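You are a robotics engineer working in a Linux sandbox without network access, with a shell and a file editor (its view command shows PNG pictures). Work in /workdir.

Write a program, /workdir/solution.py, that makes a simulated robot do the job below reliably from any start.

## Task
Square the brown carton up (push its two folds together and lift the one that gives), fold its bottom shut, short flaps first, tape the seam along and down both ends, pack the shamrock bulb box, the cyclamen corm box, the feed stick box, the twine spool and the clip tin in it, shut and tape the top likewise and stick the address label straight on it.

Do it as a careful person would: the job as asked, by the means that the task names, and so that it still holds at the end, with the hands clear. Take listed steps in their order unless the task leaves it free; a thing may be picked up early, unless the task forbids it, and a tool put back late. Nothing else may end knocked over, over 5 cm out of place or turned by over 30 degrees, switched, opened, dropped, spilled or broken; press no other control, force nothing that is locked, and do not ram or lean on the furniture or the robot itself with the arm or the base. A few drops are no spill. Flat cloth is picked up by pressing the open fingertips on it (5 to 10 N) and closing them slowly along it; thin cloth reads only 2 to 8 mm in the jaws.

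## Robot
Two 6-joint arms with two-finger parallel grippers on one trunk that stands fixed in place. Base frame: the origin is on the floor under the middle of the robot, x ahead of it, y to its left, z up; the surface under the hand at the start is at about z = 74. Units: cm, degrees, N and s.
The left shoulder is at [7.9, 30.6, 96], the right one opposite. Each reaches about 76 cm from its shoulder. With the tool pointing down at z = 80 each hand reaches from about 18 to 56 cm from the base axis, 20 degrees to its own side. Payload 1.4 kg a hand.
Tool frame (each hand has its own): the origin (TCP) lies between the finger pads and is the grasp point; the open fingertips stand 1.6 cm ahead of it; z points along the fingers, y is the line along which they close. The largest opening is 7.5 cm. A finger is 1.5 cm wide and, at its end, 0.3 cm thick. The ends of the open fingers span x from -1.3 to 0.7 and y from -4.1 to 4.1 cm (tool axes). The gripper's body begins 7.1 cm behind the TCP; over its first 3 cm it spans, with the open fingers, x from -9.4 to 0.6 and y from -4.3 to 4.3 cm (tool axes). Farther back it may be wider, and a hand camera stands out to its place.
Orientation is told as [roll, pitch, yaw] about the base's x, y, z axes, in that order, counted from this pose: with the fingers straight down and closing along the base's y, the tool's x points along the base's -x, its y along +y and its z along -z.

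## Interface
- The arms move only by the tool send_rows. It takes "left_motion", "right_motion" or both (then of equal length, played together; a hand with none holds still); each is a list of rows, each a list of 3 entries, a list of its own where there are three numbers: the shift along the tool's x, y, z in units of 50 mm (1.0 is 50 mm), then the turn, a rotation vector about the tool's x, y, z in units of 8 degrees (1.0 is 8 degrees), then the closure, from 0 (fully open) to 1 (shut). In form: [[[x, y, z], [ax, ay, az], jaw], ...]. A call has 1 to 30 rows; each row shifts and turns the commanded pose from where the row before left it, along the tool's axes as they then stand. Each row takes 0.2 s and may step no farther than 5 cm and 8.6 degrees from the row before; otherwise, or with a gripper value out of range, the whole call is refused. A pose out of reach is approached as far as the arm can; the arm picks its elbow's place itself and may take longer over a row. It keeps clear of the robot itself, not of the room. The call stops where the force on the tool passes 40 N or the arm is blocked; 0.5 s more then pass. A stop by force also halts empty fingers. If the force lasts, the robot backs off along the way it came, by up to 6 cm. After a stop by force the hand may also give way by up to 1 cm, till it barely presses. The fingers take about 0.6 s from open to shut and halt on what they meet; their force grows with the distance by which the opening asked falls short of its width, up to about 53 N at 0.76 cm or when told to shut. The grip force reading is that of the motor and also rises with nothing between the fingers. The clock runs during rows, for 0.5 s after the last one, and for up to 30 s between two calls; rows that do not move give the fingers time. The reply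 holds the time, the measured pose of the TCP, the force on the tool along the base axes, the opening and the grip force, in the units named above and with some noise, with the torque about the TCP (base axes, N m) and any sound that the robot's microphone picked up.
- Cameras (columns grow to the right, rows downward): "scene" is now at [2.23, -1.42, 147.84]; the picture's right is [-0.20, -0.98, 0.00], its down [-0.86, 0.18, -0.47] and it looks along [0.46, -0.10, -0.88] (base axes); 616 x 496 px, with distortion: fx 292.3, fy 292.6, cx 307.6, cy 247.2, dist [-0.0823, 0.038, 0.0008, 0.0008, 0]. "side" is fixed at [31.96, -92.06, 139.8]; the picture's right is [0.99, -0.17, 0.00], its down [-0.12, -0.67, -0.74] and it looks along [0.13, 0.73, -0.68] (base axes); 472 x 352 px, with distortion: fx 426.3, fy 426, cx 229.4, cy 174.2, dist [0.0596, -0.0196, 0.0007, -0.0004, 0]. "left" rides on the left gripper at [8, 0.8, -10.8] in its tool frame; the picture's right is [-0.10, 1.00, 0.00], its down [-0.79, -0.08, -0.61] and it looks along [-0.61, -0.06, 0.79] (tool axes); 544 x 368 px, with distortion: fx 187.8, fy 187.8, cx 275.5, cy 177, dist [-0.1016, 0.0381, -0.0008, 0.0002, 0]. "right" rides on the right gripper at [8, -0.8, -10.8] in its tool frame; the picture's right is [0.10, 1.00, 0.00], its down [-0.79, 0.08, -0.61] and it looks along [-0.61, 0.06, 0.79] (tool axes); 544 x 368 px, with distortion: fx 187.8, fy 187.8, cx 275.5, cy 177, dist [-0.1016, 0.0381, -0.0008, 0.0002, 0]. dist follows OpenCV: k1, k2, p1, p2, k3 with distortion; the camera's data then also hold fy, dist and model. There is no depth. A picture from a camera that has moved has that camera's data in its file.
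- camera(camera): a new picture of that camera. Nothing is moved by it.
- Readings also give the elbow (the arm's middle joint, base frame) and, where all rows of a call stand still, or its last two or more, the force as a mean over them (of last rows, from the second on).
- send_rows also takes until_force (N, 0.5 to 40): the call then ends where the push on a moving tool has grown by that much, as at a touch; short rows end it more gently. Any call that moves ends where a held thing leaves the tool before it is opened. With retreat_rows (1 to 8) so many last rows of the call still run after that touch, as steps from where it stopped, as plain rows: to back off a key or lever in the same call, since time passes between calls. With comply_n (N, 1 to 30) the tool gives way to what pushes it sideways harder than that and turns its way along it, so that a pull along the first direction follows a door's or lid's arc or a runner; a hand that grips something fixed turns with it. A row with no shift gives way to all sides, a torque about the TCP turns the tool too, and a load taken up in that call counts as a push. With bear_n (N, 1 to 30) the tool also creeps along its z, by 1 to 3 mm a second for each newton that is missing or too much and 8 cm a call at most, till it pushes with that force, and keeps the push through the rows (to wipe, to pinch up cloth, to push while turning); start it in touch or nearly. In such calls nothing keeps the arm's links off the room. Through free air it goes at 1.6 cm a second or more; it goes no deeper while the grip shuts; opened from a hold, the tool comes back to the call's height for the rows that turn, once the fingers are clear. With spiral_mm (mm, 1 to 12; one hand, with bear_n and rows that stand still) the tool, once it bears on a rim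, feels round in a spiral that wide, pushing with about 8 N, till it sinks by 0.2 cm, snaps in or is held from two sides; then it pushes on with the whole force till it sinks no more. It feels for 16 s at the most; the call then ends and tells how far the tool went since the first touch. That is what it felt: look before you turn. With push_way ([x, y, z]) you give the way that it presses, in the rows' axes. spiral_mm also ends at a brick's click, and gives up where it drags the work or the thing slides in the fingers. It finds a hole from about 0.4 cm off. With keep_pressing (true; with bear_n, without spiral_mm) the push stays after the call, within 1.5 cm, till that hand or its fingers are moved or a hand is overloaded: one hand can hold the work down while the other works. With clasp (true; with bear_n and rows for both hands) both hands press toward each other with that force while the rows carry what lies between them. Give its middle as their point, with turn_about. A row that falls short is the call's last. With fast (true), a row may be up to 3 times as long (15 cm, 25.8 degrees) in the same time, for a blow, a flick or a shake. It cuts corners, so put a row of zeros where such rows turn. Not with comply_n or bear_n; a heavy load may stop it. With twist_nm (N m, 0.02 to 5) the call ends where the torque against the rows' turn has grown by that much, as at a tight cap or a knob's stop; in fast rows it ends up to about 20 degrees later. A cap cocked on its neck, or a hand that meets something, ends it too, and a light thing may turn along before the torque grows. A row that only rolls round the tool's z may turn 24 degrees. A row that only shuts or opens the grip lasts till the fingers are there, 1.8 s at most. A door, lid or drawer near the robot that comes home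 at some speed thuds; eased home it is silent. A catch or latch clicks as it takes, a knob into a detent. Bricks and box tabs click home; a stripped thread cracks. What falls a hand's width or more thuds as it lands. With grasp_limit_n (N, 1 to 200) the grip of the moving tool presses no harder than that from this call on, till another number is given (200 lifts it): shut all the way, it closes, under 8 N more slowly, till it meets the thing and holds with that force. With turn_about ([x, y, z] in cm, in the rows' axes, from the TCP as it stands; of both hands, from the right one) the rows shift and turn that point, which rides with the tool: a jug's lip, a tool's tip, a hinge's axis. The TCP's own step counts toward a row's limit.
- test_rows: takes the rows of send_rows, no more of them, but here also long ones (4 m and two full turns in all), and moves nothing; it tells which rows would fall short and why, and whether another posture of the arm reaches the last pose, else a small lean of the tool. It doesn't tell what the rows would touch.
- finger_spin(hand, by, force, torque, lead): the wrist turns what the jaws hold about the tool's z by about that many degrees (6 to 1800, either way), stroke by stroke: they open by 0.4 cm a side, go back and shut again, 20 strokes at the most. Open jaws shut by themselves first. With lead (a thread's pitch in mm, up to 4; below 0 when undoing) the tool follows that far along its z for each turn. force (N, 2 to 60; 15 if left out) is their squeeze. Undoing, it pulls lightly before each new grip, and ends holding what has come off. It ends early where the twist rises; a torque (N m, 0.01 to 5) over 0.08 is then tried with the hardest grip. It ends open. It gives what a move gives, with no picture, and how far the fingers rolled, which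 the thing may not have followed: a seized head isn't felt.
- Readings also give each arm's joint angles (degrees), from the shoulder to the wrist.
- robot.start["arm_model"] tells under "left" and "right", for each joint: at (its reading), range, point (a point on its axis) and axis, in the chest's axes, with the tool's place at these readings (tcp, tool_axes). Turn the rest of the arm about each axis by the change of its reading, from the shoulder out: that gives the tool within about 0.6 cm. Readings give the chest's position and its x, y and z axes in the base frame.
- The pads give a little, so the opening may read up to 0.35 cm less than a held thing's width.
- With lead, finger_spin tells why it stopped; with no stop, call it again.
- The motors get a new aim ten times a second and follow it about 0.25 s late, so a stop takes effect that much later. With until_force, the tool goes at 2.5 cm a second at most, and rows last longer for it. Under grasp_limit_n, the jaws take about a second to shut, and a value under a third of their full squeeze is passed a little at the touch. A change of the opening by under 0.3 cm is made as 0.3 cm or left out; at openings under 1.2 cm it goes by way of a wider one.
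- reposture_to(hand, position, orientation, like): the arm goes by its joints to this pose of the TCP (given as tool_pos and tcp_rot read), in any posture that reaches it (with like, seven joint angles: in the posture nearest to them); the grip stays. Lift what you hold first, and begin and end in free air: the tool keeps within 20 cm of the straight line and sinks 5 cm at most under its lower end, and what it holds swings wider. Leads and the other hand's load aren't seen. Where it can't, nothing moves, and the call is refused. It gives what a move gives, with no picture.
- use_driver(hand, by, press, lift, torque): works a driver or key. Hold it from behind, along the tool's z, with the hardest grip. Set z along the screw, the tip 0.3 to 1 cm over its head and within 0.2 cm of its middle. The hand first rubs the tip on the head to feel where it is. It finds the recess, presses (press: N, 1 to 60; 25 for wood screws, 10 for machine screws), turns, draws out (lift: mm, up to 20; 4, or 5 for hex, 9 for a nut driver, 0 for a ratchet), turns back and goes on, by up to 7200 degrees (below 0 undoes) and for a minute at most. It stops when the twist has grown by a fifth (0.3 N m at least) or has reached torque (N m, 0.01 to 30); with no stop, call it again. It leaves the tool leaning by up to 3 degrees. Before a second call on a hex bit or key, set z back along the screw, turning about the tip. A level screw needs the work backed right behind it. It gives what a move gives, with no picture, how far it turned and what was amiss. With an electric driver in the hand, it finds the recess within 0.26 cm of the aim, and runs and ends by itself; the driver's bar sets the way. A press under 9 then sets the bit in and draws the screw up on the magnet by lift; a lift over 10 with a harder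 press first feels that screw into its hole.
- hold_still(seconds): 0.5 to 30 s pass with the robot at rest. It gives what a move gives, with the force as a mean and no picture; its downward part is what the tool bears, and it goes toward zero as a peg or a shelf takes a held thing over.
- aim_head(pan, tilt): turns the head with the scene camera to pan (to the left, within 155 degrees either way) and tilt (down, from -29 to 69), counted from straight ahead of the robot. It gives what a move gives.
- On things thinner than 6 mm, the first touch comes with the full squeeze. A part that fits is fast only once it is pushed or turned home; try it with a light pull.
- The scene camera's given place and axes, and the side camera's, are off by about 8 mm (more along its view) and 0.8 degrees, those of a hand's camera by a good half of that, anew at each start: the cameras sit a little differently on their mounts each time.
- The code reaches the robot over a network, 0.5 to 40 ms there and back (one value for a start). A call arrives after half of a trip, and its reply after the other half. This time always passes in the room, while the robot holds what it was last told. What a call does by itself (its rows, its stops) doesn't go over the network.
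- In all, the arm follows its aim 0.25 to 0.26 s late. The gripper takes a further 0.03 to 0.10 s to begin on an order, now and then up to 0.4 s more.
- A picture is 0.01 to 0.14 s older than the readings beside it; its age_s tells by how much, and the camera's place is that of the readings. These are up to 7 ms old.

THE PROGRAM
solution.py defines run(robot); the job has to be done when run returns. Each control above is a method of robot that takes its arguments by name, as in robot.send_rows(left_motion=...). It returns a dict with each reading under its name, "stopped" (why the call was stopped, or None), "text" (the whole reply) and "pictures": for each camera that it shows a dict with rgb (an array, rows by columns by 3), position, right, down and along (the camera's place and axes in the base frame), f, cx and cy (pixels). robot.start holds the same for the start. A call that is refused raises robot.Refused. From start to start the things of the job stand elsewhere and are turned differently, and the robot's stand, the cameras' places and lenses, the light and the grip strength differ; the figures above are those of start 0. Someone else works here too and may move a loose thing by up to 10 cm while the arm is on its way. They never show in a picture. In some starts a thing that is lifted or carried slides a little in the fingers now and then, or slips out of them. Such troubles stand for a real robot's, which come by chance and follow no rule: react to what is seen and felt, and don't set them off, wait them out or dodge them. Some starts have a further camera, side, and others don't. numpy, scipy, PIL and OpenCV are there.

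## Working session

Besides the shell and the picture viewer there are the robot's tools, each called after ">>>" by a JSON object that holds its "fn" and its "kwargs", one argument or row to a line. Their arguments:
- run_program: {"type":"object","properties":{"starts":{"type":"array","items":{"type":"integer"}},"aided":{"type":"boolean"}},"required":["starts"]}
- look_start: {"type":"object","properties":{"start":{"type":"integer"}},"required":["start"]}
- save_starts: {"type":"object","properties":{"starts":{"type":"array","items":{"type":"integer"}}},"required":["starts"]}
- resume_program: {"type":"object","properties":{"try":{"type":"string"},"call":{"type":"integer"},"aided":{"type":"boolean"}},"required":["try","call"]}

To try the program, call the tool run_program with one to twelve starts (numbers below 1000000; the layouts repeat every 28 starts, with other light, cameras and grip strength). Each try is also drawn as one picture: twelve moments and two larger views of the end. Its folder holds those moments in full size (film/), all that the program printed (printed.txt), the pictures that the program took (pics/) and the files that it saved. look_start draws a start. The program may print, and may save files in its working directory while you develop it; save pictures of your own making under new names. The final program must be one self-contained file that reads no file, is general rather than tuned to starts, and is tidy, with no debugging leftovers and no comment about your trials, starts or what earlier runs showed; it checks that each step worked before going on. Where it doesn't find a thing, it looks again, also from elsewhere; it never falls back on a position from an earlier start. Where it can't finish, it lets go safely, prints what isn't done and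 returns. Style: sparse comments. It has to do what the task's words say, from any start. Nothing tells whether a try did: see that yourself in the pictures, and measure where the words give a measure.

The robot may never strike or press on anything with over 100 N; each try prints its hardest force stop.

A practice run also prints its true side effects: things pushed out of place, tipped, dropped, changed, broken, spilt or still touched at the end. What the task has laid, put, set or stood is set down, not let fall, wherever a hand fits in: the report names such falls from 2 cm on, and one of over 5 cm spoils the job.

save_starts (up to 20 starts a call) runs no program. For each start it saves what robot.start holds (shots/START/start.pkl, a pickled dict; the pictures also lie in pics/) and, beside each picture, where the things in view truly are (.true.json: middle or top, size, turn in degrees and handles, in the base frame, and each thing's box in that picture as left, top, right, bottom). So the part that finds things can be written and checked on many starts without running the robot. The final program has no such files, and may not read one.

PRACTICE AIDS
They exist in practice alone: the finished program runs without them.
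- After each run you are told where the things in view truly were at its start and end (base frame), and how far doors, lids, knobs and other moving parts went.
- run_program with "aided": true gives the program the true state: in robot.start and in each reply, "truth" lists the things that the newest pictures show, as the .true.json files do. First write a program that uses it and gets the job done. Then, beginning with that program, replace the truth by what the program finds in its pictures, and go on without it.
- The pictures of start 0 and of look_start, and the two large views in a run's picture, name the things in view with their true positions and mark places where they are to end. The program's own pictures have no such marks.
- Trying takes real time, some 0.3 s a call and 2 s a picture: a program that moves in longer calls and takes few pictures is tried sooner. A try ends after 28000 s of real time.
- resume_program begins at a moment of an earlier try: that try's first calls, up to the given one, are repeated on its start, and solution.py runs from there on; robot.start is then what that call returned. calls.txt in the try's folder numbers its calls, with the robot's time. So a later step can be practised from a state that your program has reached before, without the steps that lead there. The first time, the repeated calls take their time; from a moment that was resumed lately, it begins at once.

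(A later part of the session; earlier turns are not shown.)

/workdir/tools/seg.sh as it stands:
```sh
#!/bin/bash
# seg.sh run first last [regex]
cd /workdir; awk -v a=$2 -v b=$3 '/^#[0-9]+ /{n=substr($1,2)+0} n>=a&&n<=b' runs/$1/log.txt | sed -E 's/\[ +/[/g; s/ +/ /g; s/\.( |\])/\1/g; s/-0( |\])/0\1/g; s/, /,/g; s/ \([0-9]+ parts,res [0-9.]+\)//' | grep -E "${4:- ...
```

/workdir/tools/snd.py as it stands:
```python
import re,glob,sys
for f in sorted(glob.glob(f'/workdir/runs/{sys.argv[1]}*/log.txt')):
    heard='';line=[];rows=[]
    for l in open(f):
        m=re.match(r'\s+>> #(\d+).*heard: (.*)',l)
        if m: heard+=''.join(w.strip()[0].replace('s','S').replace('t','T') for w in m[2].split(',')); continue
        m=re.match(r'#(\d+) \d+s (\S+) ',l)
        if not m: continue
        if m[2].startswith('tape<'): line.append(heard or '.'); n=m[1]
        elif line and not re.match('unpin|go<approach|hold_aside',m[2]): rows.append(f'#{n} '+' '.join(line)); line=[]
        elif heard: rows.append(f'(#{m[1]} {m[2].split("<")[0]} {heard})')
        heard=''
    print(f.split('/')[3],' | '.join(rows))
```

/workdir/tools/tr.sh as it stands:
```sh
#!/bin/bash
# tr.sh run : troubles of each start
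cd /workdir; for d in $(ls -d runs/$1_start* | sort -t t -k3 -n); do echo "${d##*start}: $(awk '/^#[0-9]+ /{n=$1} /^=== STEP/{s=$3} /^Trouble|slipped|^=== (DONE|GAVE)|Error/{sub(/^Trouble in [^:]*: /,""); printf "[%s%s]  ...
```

```bash
cd /workdir && tools/tr.sh 108 | cut -c1-260; python3 tools/snd.py 108; grep -h "SEE roller" runs/108_*/log.txt | cut -c1-200
```

```text
1: [10#524] === DONE at call 524 clock 1379 
4: [10#527] === DONE at call 527 clock 1316 
5: [4#198] a move was cut short: out of reach. [4#220] the carton does not stand as it should. [4#233] the carton does not stand as it should. [4#244] the carton does not stand as it should. [4#255] the carton does not stand as it should. [4#264] === GAVE UP s
10: [10#529] === DONE at call 529 clock 1373 
12: [6#337] the shamrock bulb box has slipped from the left hand. [8#484] the carton slid away under the far flap. [9#571] the tape gun has slipped from the right hand. [10#620] === DONE at call 620 clock 1525 
14: [6#384] the twine spool has slipped from the left hand. [8#502] the tape gun has slipped from the right hand. [10#618] === DONE at call 618 clock 1546 
15: [6#323] the clip tin has slipped from the left hand. [10#534] === DONE at call 534 clock 1347 
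16: [10#527] === DONE at call 527 clock 1340 
18: [8#500] the tape gun has slipped from the right hand. [8#547] the tape gun has slipped from the right hand. [10#664] === DONE at call 664 clock 1652 
19: 
21: [10#554] === DONE at call 554 clock 1391 
23: [8#434] a move was cut short: out of reach. [8#464] a move was cut short: out of reach. [8#476] a move was cut short: out of reach. [8#487] a move was cut short: out of reach. [8#497] a move was cut short: out of reach. [8#507] === GAVE UP shutting and tap
108_start1 (#183 tape_up rr) | (#186 tape_along rrr) | (#192 tape_along rrrrrr) | (#195 tape_down rr) | (#196 tape_down S) | (#461 tape_up rr) | (#464 tape_along rrr) | (#470 tape_along rrrrrr) | (#473 tape_down rrSr) | (#474 tape_down S)
108_start10 (#249 tape_up rr) | (#250 tape_up r) | (#252 tape_along rrrr) | (#258 tape_along rrrrrr) | (#261 tape_down rr) | (#262 tape_down S) | (#465 tape_up rSrr) | (#468 tape_along rrr) | (#474 tape_along rrrrrr) | (#477 tape_down rrSr) | (#478 tape_down S)
108_start12 (#215 tape_up rr) | (#218 tape_along rrr) | (#219 unpin r) | (#224 tape_along rrrrrr) | (#227 tape_down rr) | (#228 tape_down S) | (#540 tape_up rSr) | (#541 tape_up r) | (#543 tape_along rrr) | (#549 tape_along rrrrrr) | (#552 tape_down rrSr) | (#553 tape_down S)
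108_start14 (#213 tape_up rr) | (#214 tape_up r) | (#216 tape_along rrr) | (#222 tape_along rrrrrr) | (#225 tape_down rr) | (#226 tape_down S) | (#554 tape_up rSrr) | (#557 tape_along rrr) | (#563 tape_along rrrrrr) | (#566 tape_down rrSr) | (#567 tape_down S)
108_start15 (#206 tape_up rr) | (#209 tape_along rrr) | (#215 tape_along rrrrrr) | (#218 tape_down rr) | (#219 tape_down S) | (#471 tape_up rSrr) | (#472 tape_up r) | (#474 tape_along rrr) | (#480 tape_along rrrrrr) | (#483 tape_down rrSr) | (#484 tape_down rS)
108_start16 (#224 tape_up rr) | (#227 tape_along rrr) | (#233 tape_along rrrrrr) | (#236 tape_down rr) | (#237 tape_down S) | (#463 tape_up rSr) | (#464 tape_up r) | (#466 tape_along rrr) | (#472 tape_along rrrrrr) | (#475 tape_down rrSr) | (#476 tape_down rS)
108_start18 (#250 tape_up rr) | (#253 tape_along rrr) | (#259 tape_along rrrrrr) | (#262 tape_down rr) | (#263 tape_down S) | (#599 tape_up rSrr) | (#602 tape_along rrr) | (#608 tape_along rrrrrr) | (#611 tape_down rrSr) | (#612 tape_down S)
108_start19 (#212 tape_up rr) | (#215 tape_along rrr) | (#221 tape_along rrrrrr) | (#224 tape_down rr) | (#225 tape_down S)
108_start21 (#254 tape_up rr) | (#257 tape_along rrr) | (#263 tape_along rrrrrr) | (#266 tape_down rr) | (#267 tape_down S) | (#491 tape_up rSrr) | (#494 tape_along rrr) | (#500 tape_along rrrrrr) | (#503 tape_down rrSr) | (#504 tape_down rrS)
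108_start23 (#223 tape_up rr) | (#224 tape_up r) | (#226 tape_along rrr) | (#232 tape_along rrrrrr) | (#235 tape_down rr) | (#236 tape_down S)
108_start4 (#208 tape_up rr) | (#210 tape_up r) | (#211 tape_along rrr) | (#217 tape_along rrrrrr) | (#220 tape_down rr) | (#221 tape_down S) | (#462 tape_up rSrr) | (#465 tape_along rrr) | (#471 tape_along rrrrrr) | (#474 tape_down rrSr) | (#475 tape_down S)
108_start5 
#180 SEE roller model [19.5 -0.  -1.3] seen [19.6  0.2 -2.3] middle [27.4  0.  11.4] TRUE [27.1 -0.6 11. ]
#458 SEE roller model [19.4  0.  -1.1] seen [19.4  0.5 -2.3] middle [27.3  0.1 11.6] TRUE [26.9 -0.5 11.3]
#246 SEE roller model [19.6  0.1 -1. ] seen [19.6  0.3 -1.8] middle [27.5  0.1 11.8] TRUE [26.6 -0.6 11.2]
#462 SEE roller model [19.6 -0.2 -0.5] seen [19.5  0.2 -1.4] middle [27.3 -0.2 12.4] TRUE [26.6 -0.4 11.8]
#208 SEE roller model [19.5  1.1 -1.1] seen None middle [27.2  0.3 11.7] TRUE [27.1  0.7 10.8]
#210 SEE roller model [21.4  2.6  1. ] seen None middle [28.8  0.6 13.9] TRUE [28.7  1.1 13. ]
#212 SEE roller model [18.2  1.9  3.8] seen None middle [25.8  0.3 16.6] TRUE [25.7  0.6 15.8]
#533 SEE roller model [19.2 -0.  -1.2] seen None middle [27.2  0.  11.5] TRUE [27.   0.3 10.7]
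#535 SEE roller model [21.1  1.   2. ] seen None middle [28.7  0.3 14.9] TRUE [28.5  0.5 14.1]
#537 SEE roller model [17.8 -0.2  3.5] seen None middle [25.8 -0.2 16.2] TRUE [25.8 -0.2 15.4]
#210 SEE roller model [19.5 -0.1 -1.4] seen [19.6  0.2 -2.6] middle [27.4 -0.  11.3] TRUE [26.9 -0.2 10.2]
#551 SEE roller model [19.6 -0.4 -1.4] seen [19.8 -0.5 -2.4] middle [27.6 -0.3 11.3] TRUE [27.4 -0.8 10.4]
#203 SEE roller model [19.3  0.1 -1.3] seen [19.3 -0.  -2.4] middle [27.2  0.2 11.4] TRUE [27.2  0.1 10.7]
#468 SEE roller model [19.2 -0.2 -1.3] seen [19.   2.  -2.5] middle [27.2 -0.1 11.4] TRUE [27.1  0.6 10.5]
#221 SEE roller model [19.2 -0.4 -1.4] seen [18.9 -0.6 -2.3] middle [27.2 -0.3 11.3] TRUE [26.9 -0.3 10.5]
#460 SEE roller model [18.8 -0.5 -1.3] seen [18.4 -0.2 -2.1] middle [26.9 -0.2 11.4] TRUE [26.4  0.  10.4]
#247 SEE roller model [19.4 -0.2 -1.1] seen [19.4  0.1 -2.8] middle [27.4 -0.1 11.6] TRUE [27.3  0.5 10.5]
#596 SEE roller model [19.3 -0.1 -0.8] seen [19.2 -0.  -1.8] middle [27.2 -0.1 11.9] TRUE [27.1  0.5 11. ]
#205 SEE roller model [19.7 -0.2 -1.1] seen None middle [27.6 -0.2 11.7] TRUE [28.1  0.9 10.6]
#207 SEE roller model [21.1  1.5  2. ] seen None middle [28.7  0.4 15. ] TRUE [29.2  1.6 14. ]
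#209 SEE roller model [18.2  0.6  4.1] seen None middle [25.9  0.  16.9] TRUE [26.6  0.9 15.8]
#251 SEE roller model [19.3 -0.1 -1.2] seen [19.  -0.  -2.1] middle [27.2  0.  11.5] TRUE [27.   0.7 10.7]
#488 SEE roller model [19.2 -0.2 -1.1] seen [19.  -0.4 -2. ] middle [27.2 -0.1 11.6] TRUE [26.9  0.3 10.8]
#220 SEE roller model [19.1 -0.2 -1.3] seen [19.   0.7 -2.1] middle [27.2 -0.1 11.4] TRUE [27.4  1.1 10.7]
#205 SEE roller model [19.3  0.1 -1.4] seen [19.2  0.8 -2.7] middle [27.3  0.2 11.4] TRUE [26.6  1.1 10.4]
#459 SEE roller model [19.5 -0.3 -1.1] seen [19.6 -0.1 -2.2] middle [27.4 -0.2 11.6] TRUE [26.9  0.3 11. ]
```

```bash
cd /workdir && tail -22 runs/108_start19/log.txt | cut -c1-230; echo; W=230 tools/seg.sh 108_start5 186 222; echo; W=230 tools/seg.sh 108_start23 424 466
```

```text
  File "solution.py", line 1191, in look_again
    if not see(self.rig.look(hand), near, 12) and not just:
           ~~~^^^^^^^^^^^^^^^^^^^^^^^^^^^^^^^
  File "solution.py", line 2541, in _w
    r=old(self,*a,**k); after(self,r,*a,**k); return r
  File "solution.py", line 1217, in see_item
    item = find_item(cam, name, near, reach, self.hidden(cam), name in self.tumbled)
  File "solution.py", line 960, in find_item
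    place, face = locate(cam, map(item_shape, sizes), vec(*near[:2], 0), reach, turns, (colour,), others, ignore, least)
                  ~~~~~~^^^^^^^^^^^^^^^^^^^^^^^^^^^^^^^^^^^^^^^^^^^^^^^^^^^^^^^^^^^^^^^^^^^^^^^^^^^^^^^^^^^^^^^^^^^^^^^^
  File "solution.py", line 929, in locate
    score = rough + np.float32(0.7 * cam.mask(*others, *colours) * free)
                                     ~~~~~~~~^^^^^^^^^^^^^^^^^^^
  File "solution.py", line 183, in mask
    return np.any([self.printed() if name == "print" else cv2.inRange(self.tone, *zip(*COLOURS[name])) for name in colours], 0)
                   ~~~~~~~~~~~~^^
  File "solution.py", line 188, in printed
    grain = cv2.GaussianBlur(np.abs(light - cv2.medianBlur(light, 5)), (0, 0), 1.5)
                                            ~~~~~~~~~~~~~~^^^^^^^^^^
cv2.error: OpenCV(4.12.0) /io/opencv/modules/imgproc/src/median_blur.simd.hpp:887: error: (-210:Unsupported format or combination of formats)  in function 'medianBlur'



#186 440s bend<hold_shut | l p[37.2 -8 94.5] e[-0.3 -0.2 0.1] a2 F[-1 3 4] o0.26
#187 445s go<approach | r p[48.7 -19.2 99.9] e[0.1 -0.1 -0.2] a0 F[7 0 4] o0.0
#188 448s hold_shut<tape_seam | r p[48.6 -19.1 95.9] e[-0.1 -0.1 -0.2] a1 F[-6 -1 1] o0.0
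#189 449s leave_flap<hold_shut | l p[37.3 -7.8 94.4] e[-0.1 0.1 0 ] a0 F[-1 0 -3] o1.28
#190 450s leave_flap<hold_shut | l p[33.7 -5.4 94.3] e[0 0 -0.3] a1 F[1 -1 -1] o1.28
#191 453s hold_shut<tape_seam | r p[48.4 -19.4 94.1] e[-0.1 -0.2 -0.4] a1 F[-1 1 15] o0.0
#192 SEE hold_shut<tape_seam carton [43.1 -17.8 87.7] way -45.2 shear 90 fits 0.65/0.00
 carton [44.1 -17.3 87.6] moved[1 0.5 -0.1] turned[0 0 0] shear 89 flaps [[31,90,90,90],[0,0,0,0]]
#193 460s go<approach | l p[30.1 -9.8 102.5] e[-0.1 0.1 0.2] a1 F[-1 3 -2] o7.49
 >> #194 left hand out of reach,approached as far as the arm can: row 1 (row 1: the arm would meet the other arm; short by 0.5 cm and 0.0 degrees)
 >> #195 left hand out of reach,approached as far as the arm can: row 1 (row 1: the arm would meet the other arm; short by 1.3 cm and 1.0 degrees)
 >> #196 left hand out of reach,approached as far as the arm can: row 1 (row 1: the arm would meet the other arm; short by 1.8 cm and 1.0 degrees)
 >> #197 left hand out of reach,approached as far as the arm can: row 1 (row 1: the arm would meet the other arm; short by 2.4 cm and 1.0 degrees)
 >> #198 left hand out of reach,approached as far as the arm can: row 1 (row 1: the arm would meet the other arm; short by 3.0 cm and 1.0 degrees)
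#198 464s play<play | l p[30.3 -9.9 102.4] e[-5.6 1.5 8.2] a1 F[0 1 -1] o7.49
#198 464s play<play | l p[30.3 -9.9 102.4] e[-5.6 1.5 8.2] a1 F[0 1 -1] o7.49
#198 464s play<play | l p[30.3 -9.9 102.4] e[-5.6 1.5 8.2] a1 F[0 1 -1] o7.49
#198 464s play<hold_shut | l p[30.3 -9.9 102.4] e[-5.6 1.5 8.2] a1 F[0 1 -1] o7.49
#198 464s hold_shut<tape_seam | l p[30.3 -9.9 102.4] e[-5.6 1.5 8.2] a1 F[0 1 -1] o7.49
Trouble in shutting and taping the bottom: a move was cut short: out of reach.
#199 465s let_go<recover | l p[30.3 -9.9 102.4] e[0 0 0] a0 F[-1 2 0] o7.49 | r p[48.4 -19.2 94.9] e[0 0.2 0.8] a1 F[7 2 5] o0.0
#200 SEE find_carton<let_go carton [42.9 -17.4 87.7] way -46.1 shear 90 fits 0.37/0.00 0.19/0.04 0.38/0.02 0.31/0.01 0.41/0.00 0.38/0.05
 carton [44.2 -17.3 87.6] moved[1.2 0.1 -0.1] turned[0 0 1] shear 89 flaps [[31,90,86,90],[0,0,0,0]]
#202 475s go<rest | l p[25.9 46.1 102.1] e[-0.1 0.1 0.1] a1 F[2 1 2] o7.49
#203 482s go<rest | r p[24 -51.8 103.1] e[0 0.2 0.1] a0 F[1 -3 2] o0.0
#204 485s go<rest | l p[20.1 53.7 101.8] e[0.1 -0.3 -0.2] a1 F[-1 -3 -2] o7.49
#205 487s go<rest | r p[17.1 -57.9 101.2] e[0.1 0.1 0.2] a1 F[2 -2 3] o0.0
#206 SEE find_carton<recover carton [43.2 -19.5 87.7] way -48.0 shear 90 fits 0.63/0.10 0.27/0.32 0.42/0.32 0.52/0.14 0.63/0.10 0.54/0.27
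 carton [44.1 -18.6 87.6] moved[1 0.9 -0.1] turned[0 0 0] shear 90 flaps [[31,80,0,80],[1,0,0,0]]
#207 SEE gun by scene: [49.5 -61.5 -97.8] TRUE [50.7,-61.0,76.9] y-99.0 t0
#207 SEE shamrock bulb box by scene: [43.8 41.6 76 ] y0 TRUE [45.1,41.8,76.0] y-180.0 t0
#207 SEE cyclamen corm box by scene: [41 31 76] y-64 TRUE [42.3,31.1,76.0] y-64.0 t0
#207 SEE feed stick box by scene: [32.2 32.3 75.2] y74 TRUE [33.5,32.5,75.2] y-106.0 t0
#207 SEE twine spool by scene: [53 34.8 75.9] y0 TRUE [54.3,35.0,75.9] y-68.0 t0
#207 SEE clip tin by scene: [31.2 11.8 75.5] y0 TRUE [32.4,12.0,75.5] y-179.0 t0
#209 501s go<carry | l p[31.8 -6.8 92.1] e[0 0 0.3] a0 F[0 -3 -4] o4.77
#211 508s go<carry | r p[53.6 -32.7 92.3] e[0 -0.1 0.2] a1 F[1 -1 1] o0.0
#212 SEE carry<bring carton [43.3 -19.5 87.7] way -48.1 shear 90 fits 0.51/0.10
 carton [44.4 -18.9 87.6] moved[1.1 0.6 -0.1] turned[0 0 -1] shear 88 flaps [[31,88,53,88],[0,0,0,0]]
#213 510s carry<bring | l p[33.6 -9 89.3] e[-0.3 0.1 0 ] a0 F[0 -1 -3] o4.77 | r p[51.8 -30.4 89.5] e[0 -0.1 -0.2] a1 F[1 -1 0] o0.0
#214 512s carry<bring | l p[33.7 -9.1 89.5] e[-0.1 0 0.1] a0 F[-5 6 0] o4.77 | r p[51.6 -30 89.5] e[-0.2 0.3 -0.2] a1 F[6 -6 -1] o0.0
#215 513s carry<bring | l p[33.8 -8.4 90 ] e[-0.2 -0.1 -0.6] a1 F[-4 3 0] o4.77 | r p[51.6 -29.3 90.7] e[-0.3 0.1 -0.2] a1 F[-2 -2 0] o0.0
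#216 514s carry<bring | l p[33.9 -7.5 89.8] e[-0.1 0 -0.7] a1 F[-3 3 -1] o4.77 | r p[51.8 -28.3 91.1] e[-0.2 0.2 0.1] a1 F[5 -5 -1] o0.0
#217 515s carry<bring | l p[33.9 -6.8 89.9] e[-0.1 -0.1 -0.7] a1 F[-4 4 -2] o4.77 | r p[52 -27.5 91 ] e[-0.3 0.2 0.1] a1 F[9 -7 0] o0.0
#218 516s carry<bring | l p[34 -6.8 89.4] e[-0.1 0 0.2] a0 F[-4 5 -1] o4.77 | r p[52.1 -27.4 89.8] e[-0.2 0.3 0.2] a1 F[3 -3 0] o0.0
#219 518s carry<bring | l p[33.8 -6.8 89.2] e[-0.2 -0.1 0 ] a0 F[0 0 1] o4.77 | r p[52.2 -27.8 89.4] e[0 -0.1 -0.2] a0 F[-2 1 0] o0.0
#220 519s carry<bring | l p[32 -4.6 91.6] e[0 -0.1 -0.1] a0 F[0 -2 -4] o4.77 | r p[52.6 -29.2 91.2] e[-1.7 0.7 -0.8] a2 F[7 -3 0] o0.0
Trouble in shutting and taping the bottom: the carton does not stand as it should.

#424 1063s go<carry | l p[25.9 -10.2 83.5] e[0.3 0.3 0 ] a1 F[0 1 1] o4.76
#425 1066s go<carry | r p[49.2 -34.2 83.7] e[-0.1 0.1 -0.3] a1 F[2 -2 0] o0.0
#426 SEE carry<bring carton [37.7 -22.8 79.3] way -39.3 shear 90 fits 0.77/0.02
 carton [38.4 -22.8 79.3] moved[0.7 0 0.1] turned[1 0 0] shear 92 flaps [[90,90,89,90],[-1,83,32,88]]
 >> #427 left hand out of reach,approached as far as the arm can: row 1 (row 1: the arm would meet the robot's body; short by 0.9 cm and 2.0 degrees)
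 >> #428 left hand out of reach,approached as far as the arm can: row 1 (row 1: the arm would meet the robot's body; short by 1.4 cm and 3.0 degrees)
 >> #429 left hand out of reach,approached as far as the arm can: row 1 (row 1: the arm would meet the robot's body; short by 2.0 cm and 5.0 degrees)
#429 1070s play<play | l p[25.8 -10.4 83.6] e[1.1 1.6 0.2] a5 F[1 1 1] o4.76
#429 1070s play<go | l p[25.8 -10.4 83.6] e[1.1 1.6 0.2] a5 F[1 1 1] o4.76
#429 1070s go<carry | l p[25.8 -10.4 83.6] e[1.1 1.6 0.2] a5 F[1 1 1] o4.76
#430 1071s go<carry | r p[50.1 -34.3 84.3] e[0.1 -0.2 0.4] a1 F[-3 1 0] o0.0
#431 SEE carry<bring carton [37.7 -22.8 79.3] way -39.3 shear 90 fits 0.77/0.01
 carton [38.4 -22.8 79.3] moved[0.7 0 0.1] turned[1 0 0] shear 92 flaps [[90,90,89,90],[-1,83,32,88]]
 >> #432 left hand out of reach,approached as far as the arm can: row 1 (row 1: the arm would meet the robot's body; short by 2.1 cm and 5.0 degrees)
 >> #433 left hand out of reach,approached as far as the arm can: row 1 (row 1: the arm would meet the robot's body; short by 2.4 cm and 5.0 degrees)
 >> #434 left hand out of reach,approached as far as the arm can: row 1 (row 1: the arm would meet the robot's body; short by 2.8 cm and 5.0 degrees)
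#434 1073s play<play | l p[25.8 -10.4 83.6] e[-1.2 3.5 2.6] a5 F[0 1 0] o4.76 | r p[48.8 -33.2 82.6] e[1 -1.1 1.2] a3 F[8 -4 -1] o0.0
#434 1073s play<carry | l p[25.8 -10.4 83.6] e[-1.2 3.5 2.6] a5 F[0 1 0] o4.76 | r p[48.8 -33.2 82.6] e[1 -1.1 1.2] a3 F[8 -4 -1] o0.0
#434 1073s carry<bring | l p[25.8 -10.4 83.6] e[-1.2 3.5 2.6] a5 F[0 1 0] o4.76 | r p[48.8 -33.2 82.6] e[1 -1.1 1.2] a3 F[8 -4 -1] o0.0
Trouble in shutting and taping the top: a move was cut short: out of reach.
#435 1074s let_go<recover | l p[25.8 -10.4 83.6] e[0 0 0] a0 F[0 1 1] o4.76 | r p[48.7 -33 82.5] e[-0.1 0.2 -0.1] a0 F[2 -1 0] o0.0
 >> #436 left hand out of reach,approached as far as the arm can: row 1 (row 1: the arm would meet the robot's body; short by 0.8 cm and 0.0 degrees)
 >> #437 left hand out of reach,approached as far as the arm can: row 1 (row 1: the arm would meet the robot's body; short by 1.5 cm and 0.0 degrees)
 >> #438 left hand out of reach,approached as far as the arm can: row 1 (row 1: the arm would meet the robot's body; short by 2.4 cm and 0.0 degrees)
 >> #439 left hand out of reach,approached as far as the arm can: row 1 (row 1: the arm would meet the robot's body; short by 3.1 cm and 0.0 degrees)
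#439 1077s play<play | l p[25.8 -10.4 83.6] e[1 -1.1 -2.8] a0 F[0 1 1] o4.76
#439 1077s play<play | l p[25.8 -10.4 83.6] e[1 -1.1 -2.8] a0 F[0 1 1] o4.76
#439 1077s play<let_go | l p[25.8 -10.4 83.6] e[1 -1.1 -2.8] a0 F[0 1 1] o4.76
#439 1077s let_go<recover | l p[25.8 -10.4 83.6] e[1 -1.1 -2.8] a0 F[0 1 1] o4.76
#440 1078s let_go<recover | r p[48.6 -34.1 85.6] e[-0.1 0.4 -0.4] a1 F[7 -3 -1] o0.0
#441 SEE find_carton<let_go carton [37.7 -22.7 79.3] way -39.4 shear 90 fits 0.78/0.01 0.47/0.18 0.48/0.15 0.78/0.01 0.58/0.03 0.60/0.10
 carton [38.4 -22.8 79.3] moved[0.7 0 0.1] turned[1 0 0] shear 92 flaps [[90,90,89,90],[-1,83,32,88]]
#443 1086s go<rest | r p[24.3 -51.8 103 ] e[0.3 0.2 0 ] a1 F[-1 -2 2] o0.0
#445 1098s go<rest | l p[25.4 45.9 101.6] e[-0.6 -0.1 -0.4] a1 F[2 1 0] o4.76
#446 1100s go<rest | l p[20.2 53.8 102.1] e[0.2 -0.2 0.1] a1 F[-1 -3 -2] o4.76
#447 1102s go<rest | r p[16.9 -57.9 101.1] e[-0.1 0.1 0.1] a0 F[0 2 -1] o0.0
#448 SEE find_carton<recover carton [37.6 -22.7 79.3] way -39.8 shear 90 fits 0.80/0.00 0.25/0.22 0.46/0.18 0.80/0.00 0.60/0.02 0.61/0.12
 carton [38.4 -22.8 79.3] moved[0.8 -0.1 0 ] turned[1 0 0] shear 92 flaps [[90,90,90,90],[0,83,32,80]]
#449 SEE gun by scene: [49.6 -61.4 -97.2] TRUE [50.2,-61.4,76.9] y-99.0 t0
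 >> #451 left hand out of reach,approached as far as the arm can: row 27 (row 27: the arm would meet the robot's body; short by 0.6 cm and 2.0 degrees)
 >> #452 left hand out of reach,approached as far as the arm can: row 1 (row 1: the arm would meet the robot's body; short by 1.8 cm and 5.0 degrees)
#452 1118s play<go | l p[26.4 -11.3 83.3] e[1.8 0.6 -0.1] a5 F[-1 -1 0] o4.76
#452 1118s go<carry | l p[26.4 -11.3 83.3] e[1.8 0.6 -0.1] a5 F[-1 -1 0] o4.76
#453 1124s go<carry | r p[49.4 -34.6 83.8] e[-0.1 -0.4 0 ] a0 F[-8 5 1] o0.0
#454 SEE carry<bring carton [37.7 -22.7 79.3] way -39.4 shear 90 fits 0.75/0.00
 carton [38.4 -22.8 79.3] moved[0.7 0 0.1] turned[1 0 0] shear 92 flaps [[90,90,89,90],[-1,83,32,88]]
 >> #455 left hand out of reach,approached as far as the arm can: row 1 (row 1: the arm would meet the robot's body; short by 1.5 cm and 5.0 degrees)
 >> #456 left hand out of reach,approached as far as the arm can: row 1 (row 1: the arm would meet the robot's body; short by 1.6 cm and 5.0 degrees)
 >> #457 left hand out of reach,approached as far as the arm can: row 1 (row 1: the arm would meet the robot's body; short by 2.0 cm and 5.0 degrees)
 >> #458 left hand out of reach,approached as far as the arm can: row 1 (row 1: the arm would meet the robot's body; short by 2.0 cm and 4.0 degrees)
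 >> #459 left hand out of reach,approached as far as the arm can: row 1 (row 1: the arm would meet the robot's body; short by 0.4 cm and 1.0 degrees)
 >> #460 left hand out of reach,approached as far as the arm can: row 1 (row 1: the arm would meet the robot's body; short by 1.2 cm and 1.0 degrees)
#460 1129s play<play | l p[26.6 -13.1 81.9] e[-0.4 0.7 0.9] a1 F[0 -1 -3] o4.76 | r p[47.5 -32.3 81.4] e[0.1 -0.1 0 ] a1 F[3 -2 -1] o0.0
#460 1129s play<play | l p[26.6 -13.1 81.9] e[-0.4 0.7 0.9] a1 F[0 -1 -3] o4.76 | r p[47.5 -32.3 81.4] e[0.1 -0.1 0 ] a1 F[3 -2 -1] o0.0
#460 1129s play<play | l p[26.6 -13.1 81.9] e[-0.4 0.7 0.9] a1 F[0 -1 -3] o4.76 | r p[47.5 -32.3 81.4] e[0.1 -0.1 0 ] a1 F[3 -2 -1] o0.0
#460 1129s play<play | l p[26.6 -13.1 81.9] e[-0.4 0.7 0.9] a1 F[0 -1 -3] o4.76 | r p[47.5 -32.3 81.4] e[0.1 -0.1 0 ] a1 F[3 -2 -1] o0.0
#460 1129s play<carry | l p[26.6 -13.1 81.9] e[-0.4 0.7 0.9] a1 F[0 -1 -3] o4.76 | r p[47.5 -32.3 81.4] e[0.1 -0.1 0 ] a1 F[3 -2 -1] o0.0
#460 1129s carry<bring | l p[26.6 -13.1 81.9] e[-0.4 0.7 0.9] a1 F[0 -1 -3] o4.76 | r p[47.5 -32.3 81.4] e[0.1 -0.1 0 ] a1 F[3 -2 -1] o0.0
 >> #461 left hand out of reach,approached as far as the arm can: row 1 (row 1: the arm would meet the robot's body; short by 1.3 cm and 2.0 degrees)
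 >> #462 left hand out of reach,approached as far as the arm can: row 1 (row 1: the arm would meet the robot's body; short by 1.7 cm and 4.0 degrees)
 >> #463 left hand out of reach,approached as far as the arm can: row 1 (row 1: the arm would meet the robot's body; short by 2.4 cm and 5.0 degrees)
 >> #464 left hand out of reach,approached as far as the arm can: row 1 (row 1: the arm would meet the robot's body; short by 3.2 cm and 7.0 degrees) | the left wrist leant on something,up to 11 N
#464 1132s play<play | l p[26.3 -13 81.8] e[-0.6 0.8 0.8] a1 F[-7 5 2] o4.76 | r p[46.1 -31.5 81.5] e[-1.2 0.7 0.1] a3 F[12 -10 0] o0.0
#464 1132s play<play | l p[26.3 -13 81.8] e[-0.6 0.8 0.8] a1 F[-7 5 2] o4.76 | r p[46.1 -31.5 81.5] e[-1.2 0.7 0.1] a3 F[12 -10 0] o0.0
#464 1132s play<carry | l p[26.3 -13 81.8] e[-0.6 0.8 0.8] a1 F[-7 5 2] o4.76 | r p[46.1 -31.5 81.5] e[-1.2 0.7 0.1] a3 F[12 -10 0] o0.0
#464 1132s carry<bring | l p[26.3 -13 81.8] e[-0.6 0.8 0.8] a1 F[-7 5 2] o4.76 | r p[46.1 -31.5 81.5] e[-1.2 0.7 0.1] a3 F[12 -10 0] o0.0
Trouble in shutting and taping the top: a move was cut short: out of reach.
 >> #465 the left wrist leant on something,up to 10 N
#465 1133s let_go<recover | l p[26.3 -13 81.8] e[0 0 0] a0 F[-7 6 0] o4.76 | r p[46.1 -31.5 81.5] e[0 0 0] a0 F[12 -9 1] o0.0
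 >> #466 left hand out of reach,approached as far as the arm can: row 2 (row 2: the arm would meet the robot's body; short by 0.9 cm and 0.0 degrees) | the left wrist leant on something,up to 9 N
 >> #467 left hand out of reach,approached as far as the arm can: row 1 (row 1: the arm would meet the robot's body; short by 2.0 cm and 1.0 degrees)
 >> #468 left hand out of reach,approached as far as the arm can: row 1 (row 1: the arm would meet the robot's body; short by 2.9 cm and 1.0 degrees)
```

```bash
cd /workdir && cat src/d_plan.py src/a_kin.py
```

```text
TIP, FRONT = vec(0, 0, 1.6), vec(0.7, 0, 1.6)
PLATFORM = Box((0, 0, 76), np.eye(3), (32, 100, 20))
MAST = Box((0, 0, 115), np.eye(3), (8, 8, 70))
LOWEST = vec(-115, -80, 27, -80, -79, -109)
HIGHEST = vec(115, 108, 166, 80, 79, 109)


class Room:
    """What the arms have to keep clear of, and free paths among it."""

    def __init__(self, rig):
        self.rig = rig
        self.boxes = {}
        self.held = {h: np.zeros((0, 3)) for h in HANDS}
        self.rng = np.random.default_rng(0)

    def forget(self, name):
        self.boxes = {key: box for key, box in self.boxes.items() if not key.startswith(name)}

    def checker(self, hand, opening, skip=(), extra=(), other=None):
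        """A function that gives, for true joint angles, the arm's points and their gaps."""
        name = HANDS[hand == "left"]
        own = np.vstack([*hand_points(opening), self.held[hand]])
        boxes = [b for key, b in self.boxes.items() if not key.startswith(tuple(skip))] + [PLATFORM, MAST, *extra]
        axes = np.hstack([b.axes for b in boxes])
        middles = np.hstack([b.middle @ b.axes for b in boxes])
        halves = np.hstack([b.half for b in boxes])
        balls, radii = shoulder(hand) - np.outer([2, 8], Z), vec(5, 5)
        for p, R, jaw, *_ in [self.rig.goal[name]] if other is None else other:
            arm, thick = arm_balls(name, self.rig.arms[name].joints(p, R))
            rest = np.vstack([np.vstack(hand_points(7.5 * (1 - jaw)))[::3], self.held[name]]) @ R.T + p
            balls, radii = np.vstack([balls, arm, rest]), np.r_[radii, thick + 3, np.full(len(rest), 1.5)]
        shift = self.rig.arms[hand].errors[6:9]

        def gaps(q):
            p, R = chain(hand, q)[2:]
            arm, thick = arm_balls(hand, q)
            points = np.vstack([arm[5:], own @ R.T + p]) + shift
            thick = np.r_[thick[5:], np.zeros(len(own))]
            d = (np.abs(points @ axes - middles) - halves).reshape(len(points), -1, 3)
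            d = np.sqrt((np.maximum(d, 0) ** 2).sum(-1)) + np.minimum(d.max(-1), 0)
            return points, np.minimum(d.min(1), (cdist(points, balls) - radii).min(1)) - thick
        return gaps

    def gap(self, hand, p, R, opening=7.5, **more):
        return self.checker(hand, opening, **more)(self.rig.arms[hand].joints(p, R))[1].min()

    def ease(self, hand, tip, R, point=TIP, opening=0.0, stiff=(1, 1, 1), near=None, wanted=2.0, play=90, slack=7, dip=90, **more):
        """Turns the hand about its working point, as little as reach and clearance ask. Gives p, R and a cost."""
        gaps, arm = self.checker(hand, opening, **more), self.rig.arms[hand]
        ends = point + np.outer([-0.5, 0.5], Y) * opening

        def faults(v):
            axes = R @ from_rotvec(v)
            p = tip - axes @ point
            q, spare = solve_arm(hand, p - arm.errors[6:9], axes)[:2]
            points, d = gaps(q)
            away = cdist(points, ends @ axes.T + p).min(1)
            short = np.maximum(np.minimum(wanted, 0.3 * (away - 2.5)) - d, 0) * (away > 1.5)
            asked = q - arm.errors[:6]
            limits = np.maximum(np.r_[LOWEST + slack - asked, asked - HIGHEST + slack, 8 - spare, -57 * (axes[2, 2] + sin(dip))], 0)
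            smooth = 0 * v if near is None else rotvec(near.T @ axes) * 0.06
            return np.r_[v * stiff * 0.05, max(np.hypot(*v[:2]) - play, 0) * 0.5, smooth, limits * 0.5, 2.5 * short.max(), 0.5 * np.linalg.norm(short)]

        first = np.zeros(3) if near is None else rotvec(R.T @ near) * (np.array(stiff) < 5)
        fit = least_squares(lambda u: faults(u - 1000), first + 1000, diff_step=3e-4, x_scale=10, max_nfev=15, ftol=3e-3)
        R = R @ from_rotvec(fit.x - 1000)
        return tip - R @ point, R, fit.cost

    def stroke(self, hand, tips, choices, scenes=None, others=None, after=None, **more):
        """Poses along a working point's path, from the best of several nominal orientations (one, or one a step)."""
        best = (np.inf,)
        for rank, choice in enumerate(choices):
            poses, parts, near = [], [], after
            for i, tip in enumerate(tips):
                here = dict(more, **({"extra": scenes[i]} if scenes else {}), **({"other": [others[i]]} if others else {}))
                p, near, part = self.ease(hand, tip, choice if np.ndim(choice) == 2 else choice[i], near=near, **here)
                poses.append((p, near))
                parts.append(part)
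                cost = (sum(parts) / len(tips) + max(parts)) / 2
                if cost + 0.1 * rank > best[0]:
                    break
            else:
                best = (cost + 0.1 * rank, cost, poses)
        self.cost = best[1]
        return best[2]

    def path(self, hand, q0, q1, gap, wanted):
        """Joint angles along a way that keeps the wanted gap, or as much of it as the two ends allow."""
        zero = self.rig.arms[hand].errors[:6]
        low, high = np.minimum(LOWEST + zero, np.minimum(q0, q1)), np.maximum(HIGHEST + zero, np.maximum(q0, q1))
        weight = vec(1, 1, 0.8, 0.45, 0.35, 0.3)
        ends = [(q, min(wanted, gap(q)) - 0.25) for q in (q0, q1)]

        def length(a, b):
            return np.linalg.norm((a - b) * weight, axis=-1)

        def free(a, b):
            count = int(length(a, b) / 1.5) + 2
            for i in self.rng.permutation(count):
                q = a + (b - a) * i / (count - 1)
                if gap(q) < min([wanted] + [g + 0.06 * wanted * length(q, e) for e, g in ends]):
                    return False
            return True

        route = [q0, q1] if free(q0, q1) else None
        trees = [[[q0]], [[q1]]]
        for attempt in range(1200):
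            if route:
                break
            tree, other = trees[attempt % 2], trees[1 - attempt % 2]
            target = np.clip(q0 + (q1 - q0) * self.rng.random(6) + self.rng.normal(size=6) * (8 + attempt / 15) / weight, low, high)
            near = min(tree, key=lambda branch: length(branch[-1], target))
            target = near[-1] + (target - near[-1]) * min(1, self.rng.uniform(4, 30) / (length(near[-1], target) + 1e-9))
            if free(near[-1], target):
                tree.append(near + [target])
                near = min(other, key=lambda branch: length(branch[-1], target))
                if free(target, near[-1]):
                    route = (tree[-1] + near[::-1])[::1 - 2 * (attempt % 2)]
        if not route and wanted > 0.7:
            return self.path(hand, q0, q1, gap, wanted / 2)
        if not route:
            raise Failed(f"no free way for the {hand} arm")
        for _ in range(40 if len(route) > 2 else 0):
            if len(route) > 2:
                i, j = np.sort(self.rng.choice(len(route) - 1, 2, replace=False))
                a, b = (route[k] + (route[k + 1] - route[k]) * self.rng.random() for k in (i, j))
                if free(a, b):
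                    route = route[:i + 1] + [a, b] + route[j + 1:]
        along = np.r_[0, np.cumsum([max(length(a, b), np.abs(a - b).max() * 0.5) + 1e-9 for a, b in zip(route, route[1:])])]
        stations = np.linspace(0, along[-1], int(along[-1] / 3) + 2)[1:]
        return np.column_stack([np.interp(stations, along, column) for column in np.array(route).T])

    def travel(self, hand, p, R, jaw=None, wanted=3.0, **more):
        rig, arm = self.rig, self.rig.arms[hand]
        jaw = rig.goal[hand][2] if jaw is None else jaw
        near, R = reachable(hand, p - arm.errors[6:9], R)
        if np.linalg.norm(near + arm.errors[6:9] - p) > 2:
            raise Failed(f"the {hand} arm does not reach {np.round(p)}")
        p = near + arm.errors[6:9]
        gaps = self.checker(hand, max(rig.opening(hand), 7.5 * (1 - jaw)), **more)
        route = self.path(hand, arm.joints(*rig.goal[hand][:2]), arm.joints(p, R), lambda q: gaps(q)[1].min(), wanted)
        poses = [chain(hand, q)[2:] for q in route]
        arrived = rig.follow({hand: [(at + arm.errors[6:9], axes, jaw, NO_PUSH) for at, axes in poses]}, step=4.8, spin=8.3)
        if arrived:
            rig.settle(hand)
        return arrived
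import re
from contextlib import suppress
from functools import lru_cache, partial
from itertools import product

import numpy as np
import cv2
from scipy.optimize import least_squares
from scipy.spatial.distance import cdist
from scipy.spatial.transform import Rotation

HANDS = ("left", "right")
X, Y, Z = np.eye(3)
DOWN = np.diag([-1.0, 1.0, -1.0])


def vec(*a):
    return np.array(a, float)


def unit(v):
    v = np.asarray(v, float)
    return v / np.linalg.norm(v)


def turn(axis, degrees):
    return Rotation.from_rotvec(unit(axis) * np.radians(degrees)).as_matrix()


def rpy(roll, pitch, yaw):
    return Rotation.from_euler("xyz", [roll, pitch, yaw], degrees=True).as_matrix() @ DOWN


def to_rpy(R):
    return Rotation.from_matrix(R @ DOWN).as_euler("xyz", degrees=True)


def rotvec(R):
    return np.degrees(Rotation.from_matrix(R).as_rotvec())


def from_rotvec(v):
    return Rotation.from_rotvec(np.radians(v)).as_matrix()


def aim(z, x):
    """Tool axes with the fingers along z and the camera's side toward x."""
    z = unit(z)
    x = unit(np.asarray(x, float) - z * np.dot(x, z))
    return np.column_stack([x, cross(z, x), z])


def cross(a, b):
    return np.array([a[1] * b[2] - a[2] * b[1], a[2] * b[0] - a[0] * b[2], a[0] * b[1] - a[1] * b[0]])


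def sin(degrees):
    return np.sin(np.radians(degrees))


def cos(degrees):
    return np.cos(np.radians(degrees))


def heading(degrees):
    return vec(cos(degrees), sin(degrees), 0)


def bearing(v):
    return np.degrees(np.arctan2(v[1], v[0]))


def wrap(a, period=360.0):
    return (a + period / 2) % period - period / 2


# Arm: base yaw, three parallel pitch joints, a side bend and a roll.
UPPER, FORE, FORE_BEND, WRIST, HAND, HAND_SIDE = 26.4, 25.22, 13.76, 7.4, 16.65, 4.42
LIMITS = np.array([[-148, 173], [-88, 118], [2, 175], [-88, 88], [-88, 88], [-118, 118]], float)


def shoulder(hand):
    return vec(6, 30 if hand == "left" else -30, 96)


def solve_arm(hand, p, R):
    """Joint angles, their least margin to a limit (degrees) and the elbow and wrist places."""
    w = p - R @ vec(HAND_SIDE, 0, HAND) - shoulder(hand)
    q1 = np.arctan2(w[1], w[0])
    u, n = vec(np.cos(q1), np.sin(q1), 0), vec(-np.sin(q1), np.cos(q1), 0)
    z = R[:, 2]
    pitch = np.arctan2(z @ u, z[2]) % (2 * np.pi)
    q5 = np.arcsin(np.clip(z @ n, -1, 1))
    x0 = u * np.cos(pitch) - Z * np.sin(pitch)
    q6 = np.arctan2(R[:, 0] @ cross(z, x0), R[:, 0] @ x0)
    r, h = w @ u - WRIST * np.sin(pitch) - 2.0, w[2] - WRIST * np.cos(pitch)
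    d = np.hypot(r, h)
    c = (d * d - UPPER**2 - FORE**2) / (2 * UPPER * FORE)
    bend = np.arccos(np.clip(c, -1, 1))
    q2 = np.arctan2(r, h) - np.arctan2(FORE * np.sin(bend), UPPER + FORE * np.cos(bend))
    q = np.degrees([q1, q2, bend, 0, q5, q6])
    q[2] += FORE_BEND
    q[3] = wrap(np.degrees(pitch) - q[1] - q[2])
    low, high = q - LIMITS[:, 0], LIMITS[:, 1] - q
    low[0] = high[0] = 140 - abs(q[0])
    low[2] = np.degrees(bend) - 10 if c < 1 else -10 - 100 * (c - 1)
    elbow = shoulder(hand) + u * (2 + UPPER * np.sin(q2)) + Z * UPPER * np.cos(q2)
    return q, min(low.min(), high.min()), elbow, shoulder(hand) + u * (r + 2) + Z * h


def margin(hand, p, R):
    return solve_arm(hand, np.asarray(p, float), R)[1]


def chain(hand, q):
    """Points on the joint axes, the axes, and the tool's pose."""
    q = np.radians(q)
    u, n = vec(np.cos(q[0]), np.sin(q[0]), 0), vec(-np.sin(q[0]), np.cos(q[0]), 0)
    pitch = q[1] + q[2] + q[3]
    upper, fore, wrist = (u * np.sin(a) + Z * np.cos(a) for a in (q[1], q[1] + q[2] - np.radians(FORE_BEND), pitch))
    points = shoulder(hand) + np.cumsum([0 * u, 2 * u, UPPER * upper, FORE * fore, WRIST * wrist, 0 * u], 0)
    x0 = u * np.cos(pitch) - Z * np.sin(pitch)
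    z = wrist * np.cos(q[4]) + n * np.sin(q[4])
    y0 = n * np.cos(q[4]) - wrist * np.sin(q[4])
    x, y = x0 * np.cos(q[5]) + y0 * np.sin(q[5]), y0 * np.cos(q[5]) - x0 * np.sin(q[5])
    return points, np.array([Z, n, n, n, -x0, z]), points[4] + HAND_SIDE * x + HAND * z, np.column_stack([x, y, z])


def joint_torques(hand, q, point, force):
    points, axes, _, _ = chain(hand, q)
    return (np.cross(point - points, force) * axes).sum(1) / 100


def reachable(hand, p, R, point=np.zeros(3)):
    """The pose itself or, beyond the joints' range, the nearest one that keeps the tool's point in place."""
    q, spare = solve_arm(hand, p, R)[:2]
    if spare >= 5:
        return p, R
    low, high = LIMITS[:, 0] + vec(15, 5.5, 27.5, 5.5, 5.5, 5.5), LIMITS[:, 1] - 5.5

    def miss(q):
        at, axes = chain(hand, q)[2:]
        return np.r_[8 * (at + axes @ point - p - R @ point), rotvec(R.T @ axes)]
    return chain(hand, least_squares(miss, np.clip(q, low + 0.1, high - 0.1), bounds=(low, high), xtol=1e-4).x)[2:]
```

```bash
cd /workdir && W=210 tools/seg.sh 108_start23 384 424 | grep -v "^ carton" | tail -45; grep -h "would meet" runs/10[48]_*/log.txt | sed -E 's/.*#[0-9]+ //; s/out of reach.*: the arm/ /; s/; short.*//' | sort | uniq -c; grep -c "would meet" runs/108_*/log.txt
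```

```text
#384 965s go<pick | r p[27.3 1.8 83.4] e[0.4 -0.1 0.3] a1 F[-2 -3 1] o7.49
#385 SEE clip tin by right: [27.4 2.3 75.5] y-2 TRUE [27.8,1.6,75.5] y-60.0 t0
#386 967s pick<pack | r p[27.2 1.9 76.3] e[0 0 0.2] a1 F[0 -1 1] o7.49
#387 969s pick<pack | r p[27.1 1.8 76.1] e[-0.1 -0.1 0 ] a0 F[0 0 0] o5.25
#388 970s pick<pack | r p[26.9 1.4 80.6] e[-0.3 -0.5 -0.5] a1 F[0 0 -2] o5.25
#389 976s go<stow | r p[38.1 -12.4 98.2] e[-0.2 -0.2 -0.1] a0 F[2 0 0] o5.25
#390 980s stow<pack | r p[35.5 -12 81.2] e[0.1 -0.2 -0.1] a0 F[2 1 -1] o5.25
#391 982s stow<pack | r p[35.5 -11.8 76.8] e[0 0 0.3] a0 F[0 -1 0] o5.25
#392 983s release<stow | r p[35.6 -11.8 76.8] e[0.2 0 0.3] a0 F[-1 0 1] o6.44
#393 986s stow<pack | r p[38.3 -12.4 97.9] e[0 -0.1 -0.4] a1 F[-3 0 -3] o6.44
#394 SEE pack<attempt carton [39.2 -17.1 79.3] way -78.1 shear 90 fits 0.74/0.00
=== STEP 7 folding the top flaps at call 394 clock 986 cpu 42
#395 992s go<approach | l p[35.7 -0.5 92.1] e[0 0 0.6] a1 F[2 1 1] o0.0
#396 997s go<approach | r p[42.2 -33.5 91.6] e[0.1 0.1 0 ] a1 F[4 -4 0] o0.0
#397 1004s bend<fold_short | l p[37.8 -10.2 82.2] e[0.1 -0.1 0.4] a1 F[1 -2 3] o0.0 | r p[40.5 -24.2 82.2] e[0.1 -0.2 0.4] a1 F[-4 1 3] o0.0
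#398 1007s fold_short<fold_flaps | l p[37 -6.8 90.8] e[0 -0.2 -0.3] a0 F[2 -3 0] o0.0 | r p[40.8 -27.5 91.2] e[-0.1 -0.1 0.1] a0 F[-3 2 1] o0.0
#399 SEE fold_short<fold_flaps carton [39.2 -17 79.3] way -78.1 shear 90 fits 0.71/0.00
#400 1012s go<approach | l p[27.5 -2.4 92.3] e[0.2 0 -0.1] a0 F[2 0 1] o5.28
#401 SEE take_flap<fold_near carton [39.2 -17.1 79.3] way -78.1 shear 90 fits 0.77/0.00
#402 1014s take_flap<fold_near | l p[28.2 -8.2 91.3] e[-0.2 0 0 ] a0 F[0 0 2] o5.28
#403 1015s take_flap<fold_near | l p[28.4 -8.2 91.4] e[-0.1 0 0.1] a0 F[0 1 1] o0.28
#404 1021s go<approach | r p[41.4 -15.4 96.2] e[0 0 0.2] a0 F[-6 0 0] o0.0
#405 1025s fold_near<fold_flaps | r p[40.4 -11.7 85.3] e[0.1 -0.1 0.1] a0 F[0 1 4] o0.0
#406 1028s bend<fold_near | l p[33.1 -7.1 89.9] e[0.1 0.1 0.3] a2 F[-1 2 5] o0.28
#407 1033s fold_near<fold_flaps | r p[39.1 -24 96.1] e[0 0.1 0 ] a0 F[0 1 1] o0.0
#408 1038s fold_near<fold_flaps | l p[33.6 -7.4 89.8] e[0.6 -0.1 0.2] a1 F[1 0 0] o0.24
#409 1039s leave_flap<fold_near | l p[33.3 -7.3 89.6] e[0.2 0 0 ] a1 F[2 -1 -1] o2.97
#410 1040s leave_flap<fold_near | l p[32.7 -2.9 90.2] e[0 -0.1 0 ] a0 F[2 -3 -3] o2.97
#411 SEE fold_near<fold_flaps carton [39.5 -17.2 79.3] way -77.5 shear 90 fits 0.70/0.00
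=== STEP 8 shutting and taping the top at call 411 clock 1040 cpu 44
#412 1044s go<carry | l p[36 -0.8 84 ] e[0.2 -0.1 0.4] a1 F[2 -1 -1] o4.76
#413 1049s go<carry | r p[42.9 -33.9 83.5] e[-0.1 0 0 ] a1 F[-2 3 0] o0.0
#414 SEE carry<bring carton [39.5 -17.3 79.3] way -77.5 shear 90 fits 0.78/0.00
#415 1050s carry<bring | l p[36.3 -3.7 81.4] e[-0.2 0 0.2] a0 F[-1 1 2] o4.76 | r p[42.3 -31.2 80.9] e[0 -0.2 -0.2] a0 F[2 -3 -1] o0.0
#416 1052s carry<bring | l p[36.4 -4 81.7] e[-0.1 -0.3 0.4] a1 F[-3 10 0] o4.76 | r p[42.1 -30.9 81 ] e[-0.2 0.1 -0.2] a0 F[3 -11 -1] o0.0
#417 1054s carry<bring | l p[35.6 -4.5 81.5] e[0.1 -0.2 0.2] a1 F[-1 8 0] o4.76 | r p[45.6 -30 81.3] e[-0.2 0.2 0.2] a1 F[0 -6 2] o0.0
#418 1055s carry<bring | l p[34.8 -5.7 81.7] e[0.1 -0.3 0.4] a1 F[-5 8 -2] o4.76 | r p[49.1 -29.1 81.3] e[-0.1 0.1 0.1] a1 F[2 -5 0] o0.0
#419 1056s carry<bring | l p[33 -7.9 81.7] e[-1.1 -1.1 0.5] a4 F[-8 6 0] o4.79 | r p[51.9 -26.8 81.8] e[-0.5 0.9 0.5] a2 F[1 -4 1] o0.0
#420 1057s carry<bring | l p[33 -7.9 81.7] e[-1.1 -1.1 0.6] a4 F[-8 10 1] o4.79 | r p[52 -26.8 81.8] e[-0.4 0.8 0.7] a3 F[2 -4 1] o0.0
#421 1058s carry<bring | l p[33.6 -7 81.1] e[-0.5 -0.2 0 ] a1 F[-1 1 0] o4.76 | r p[52.5 -27.7 81.2] e[0.2 0 0.1] a0 F[7 -3 -2] o0.0
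#422 1060s carry<bring | l p[32.1 -4.6 83.5] e[0 0 -0.1] a0 F[2 -2 -3] o4.76 | r p[53.4 -29.4 83.3] e[-1 0.5 -0.3] a3 F[5 -1 -2] o0.0
#423 SEE carry<bring carton [37.8 -22.2 79.3] way -43.5 shear 90 fits 0.45/0.02
 >> #424 left hand out of reach,approached as far as the arm can: row 8 (row 8: the arm would meet the robot's body; short by 0.4 cm and 0.0 degrees)
#424 1063s go<carry | l p[25.9 -10.2 83.5] e[0.3 0.3 0 ] a1 F[0 1 1] o4.76
      5  left hand   would meet the other arm
     68  left hand   would meet the robot's body
runs/108_start1/log.txt:1
runs/108_start10/log.txt:2
runs/108_start12/log.txt:2
runs/108_start14/log.txt:2
runs/108_start15/log.txt:1
runs/108_start16/log.txt:1
runs/108_start18/log.txt:3
runs/108_start19/log.txt:0
runs/108_start21/log.txt:0
runs/108_start23/log.txt:44
runs/108_start4/log.txt:1
runs/108_start5/log.txt:5
```

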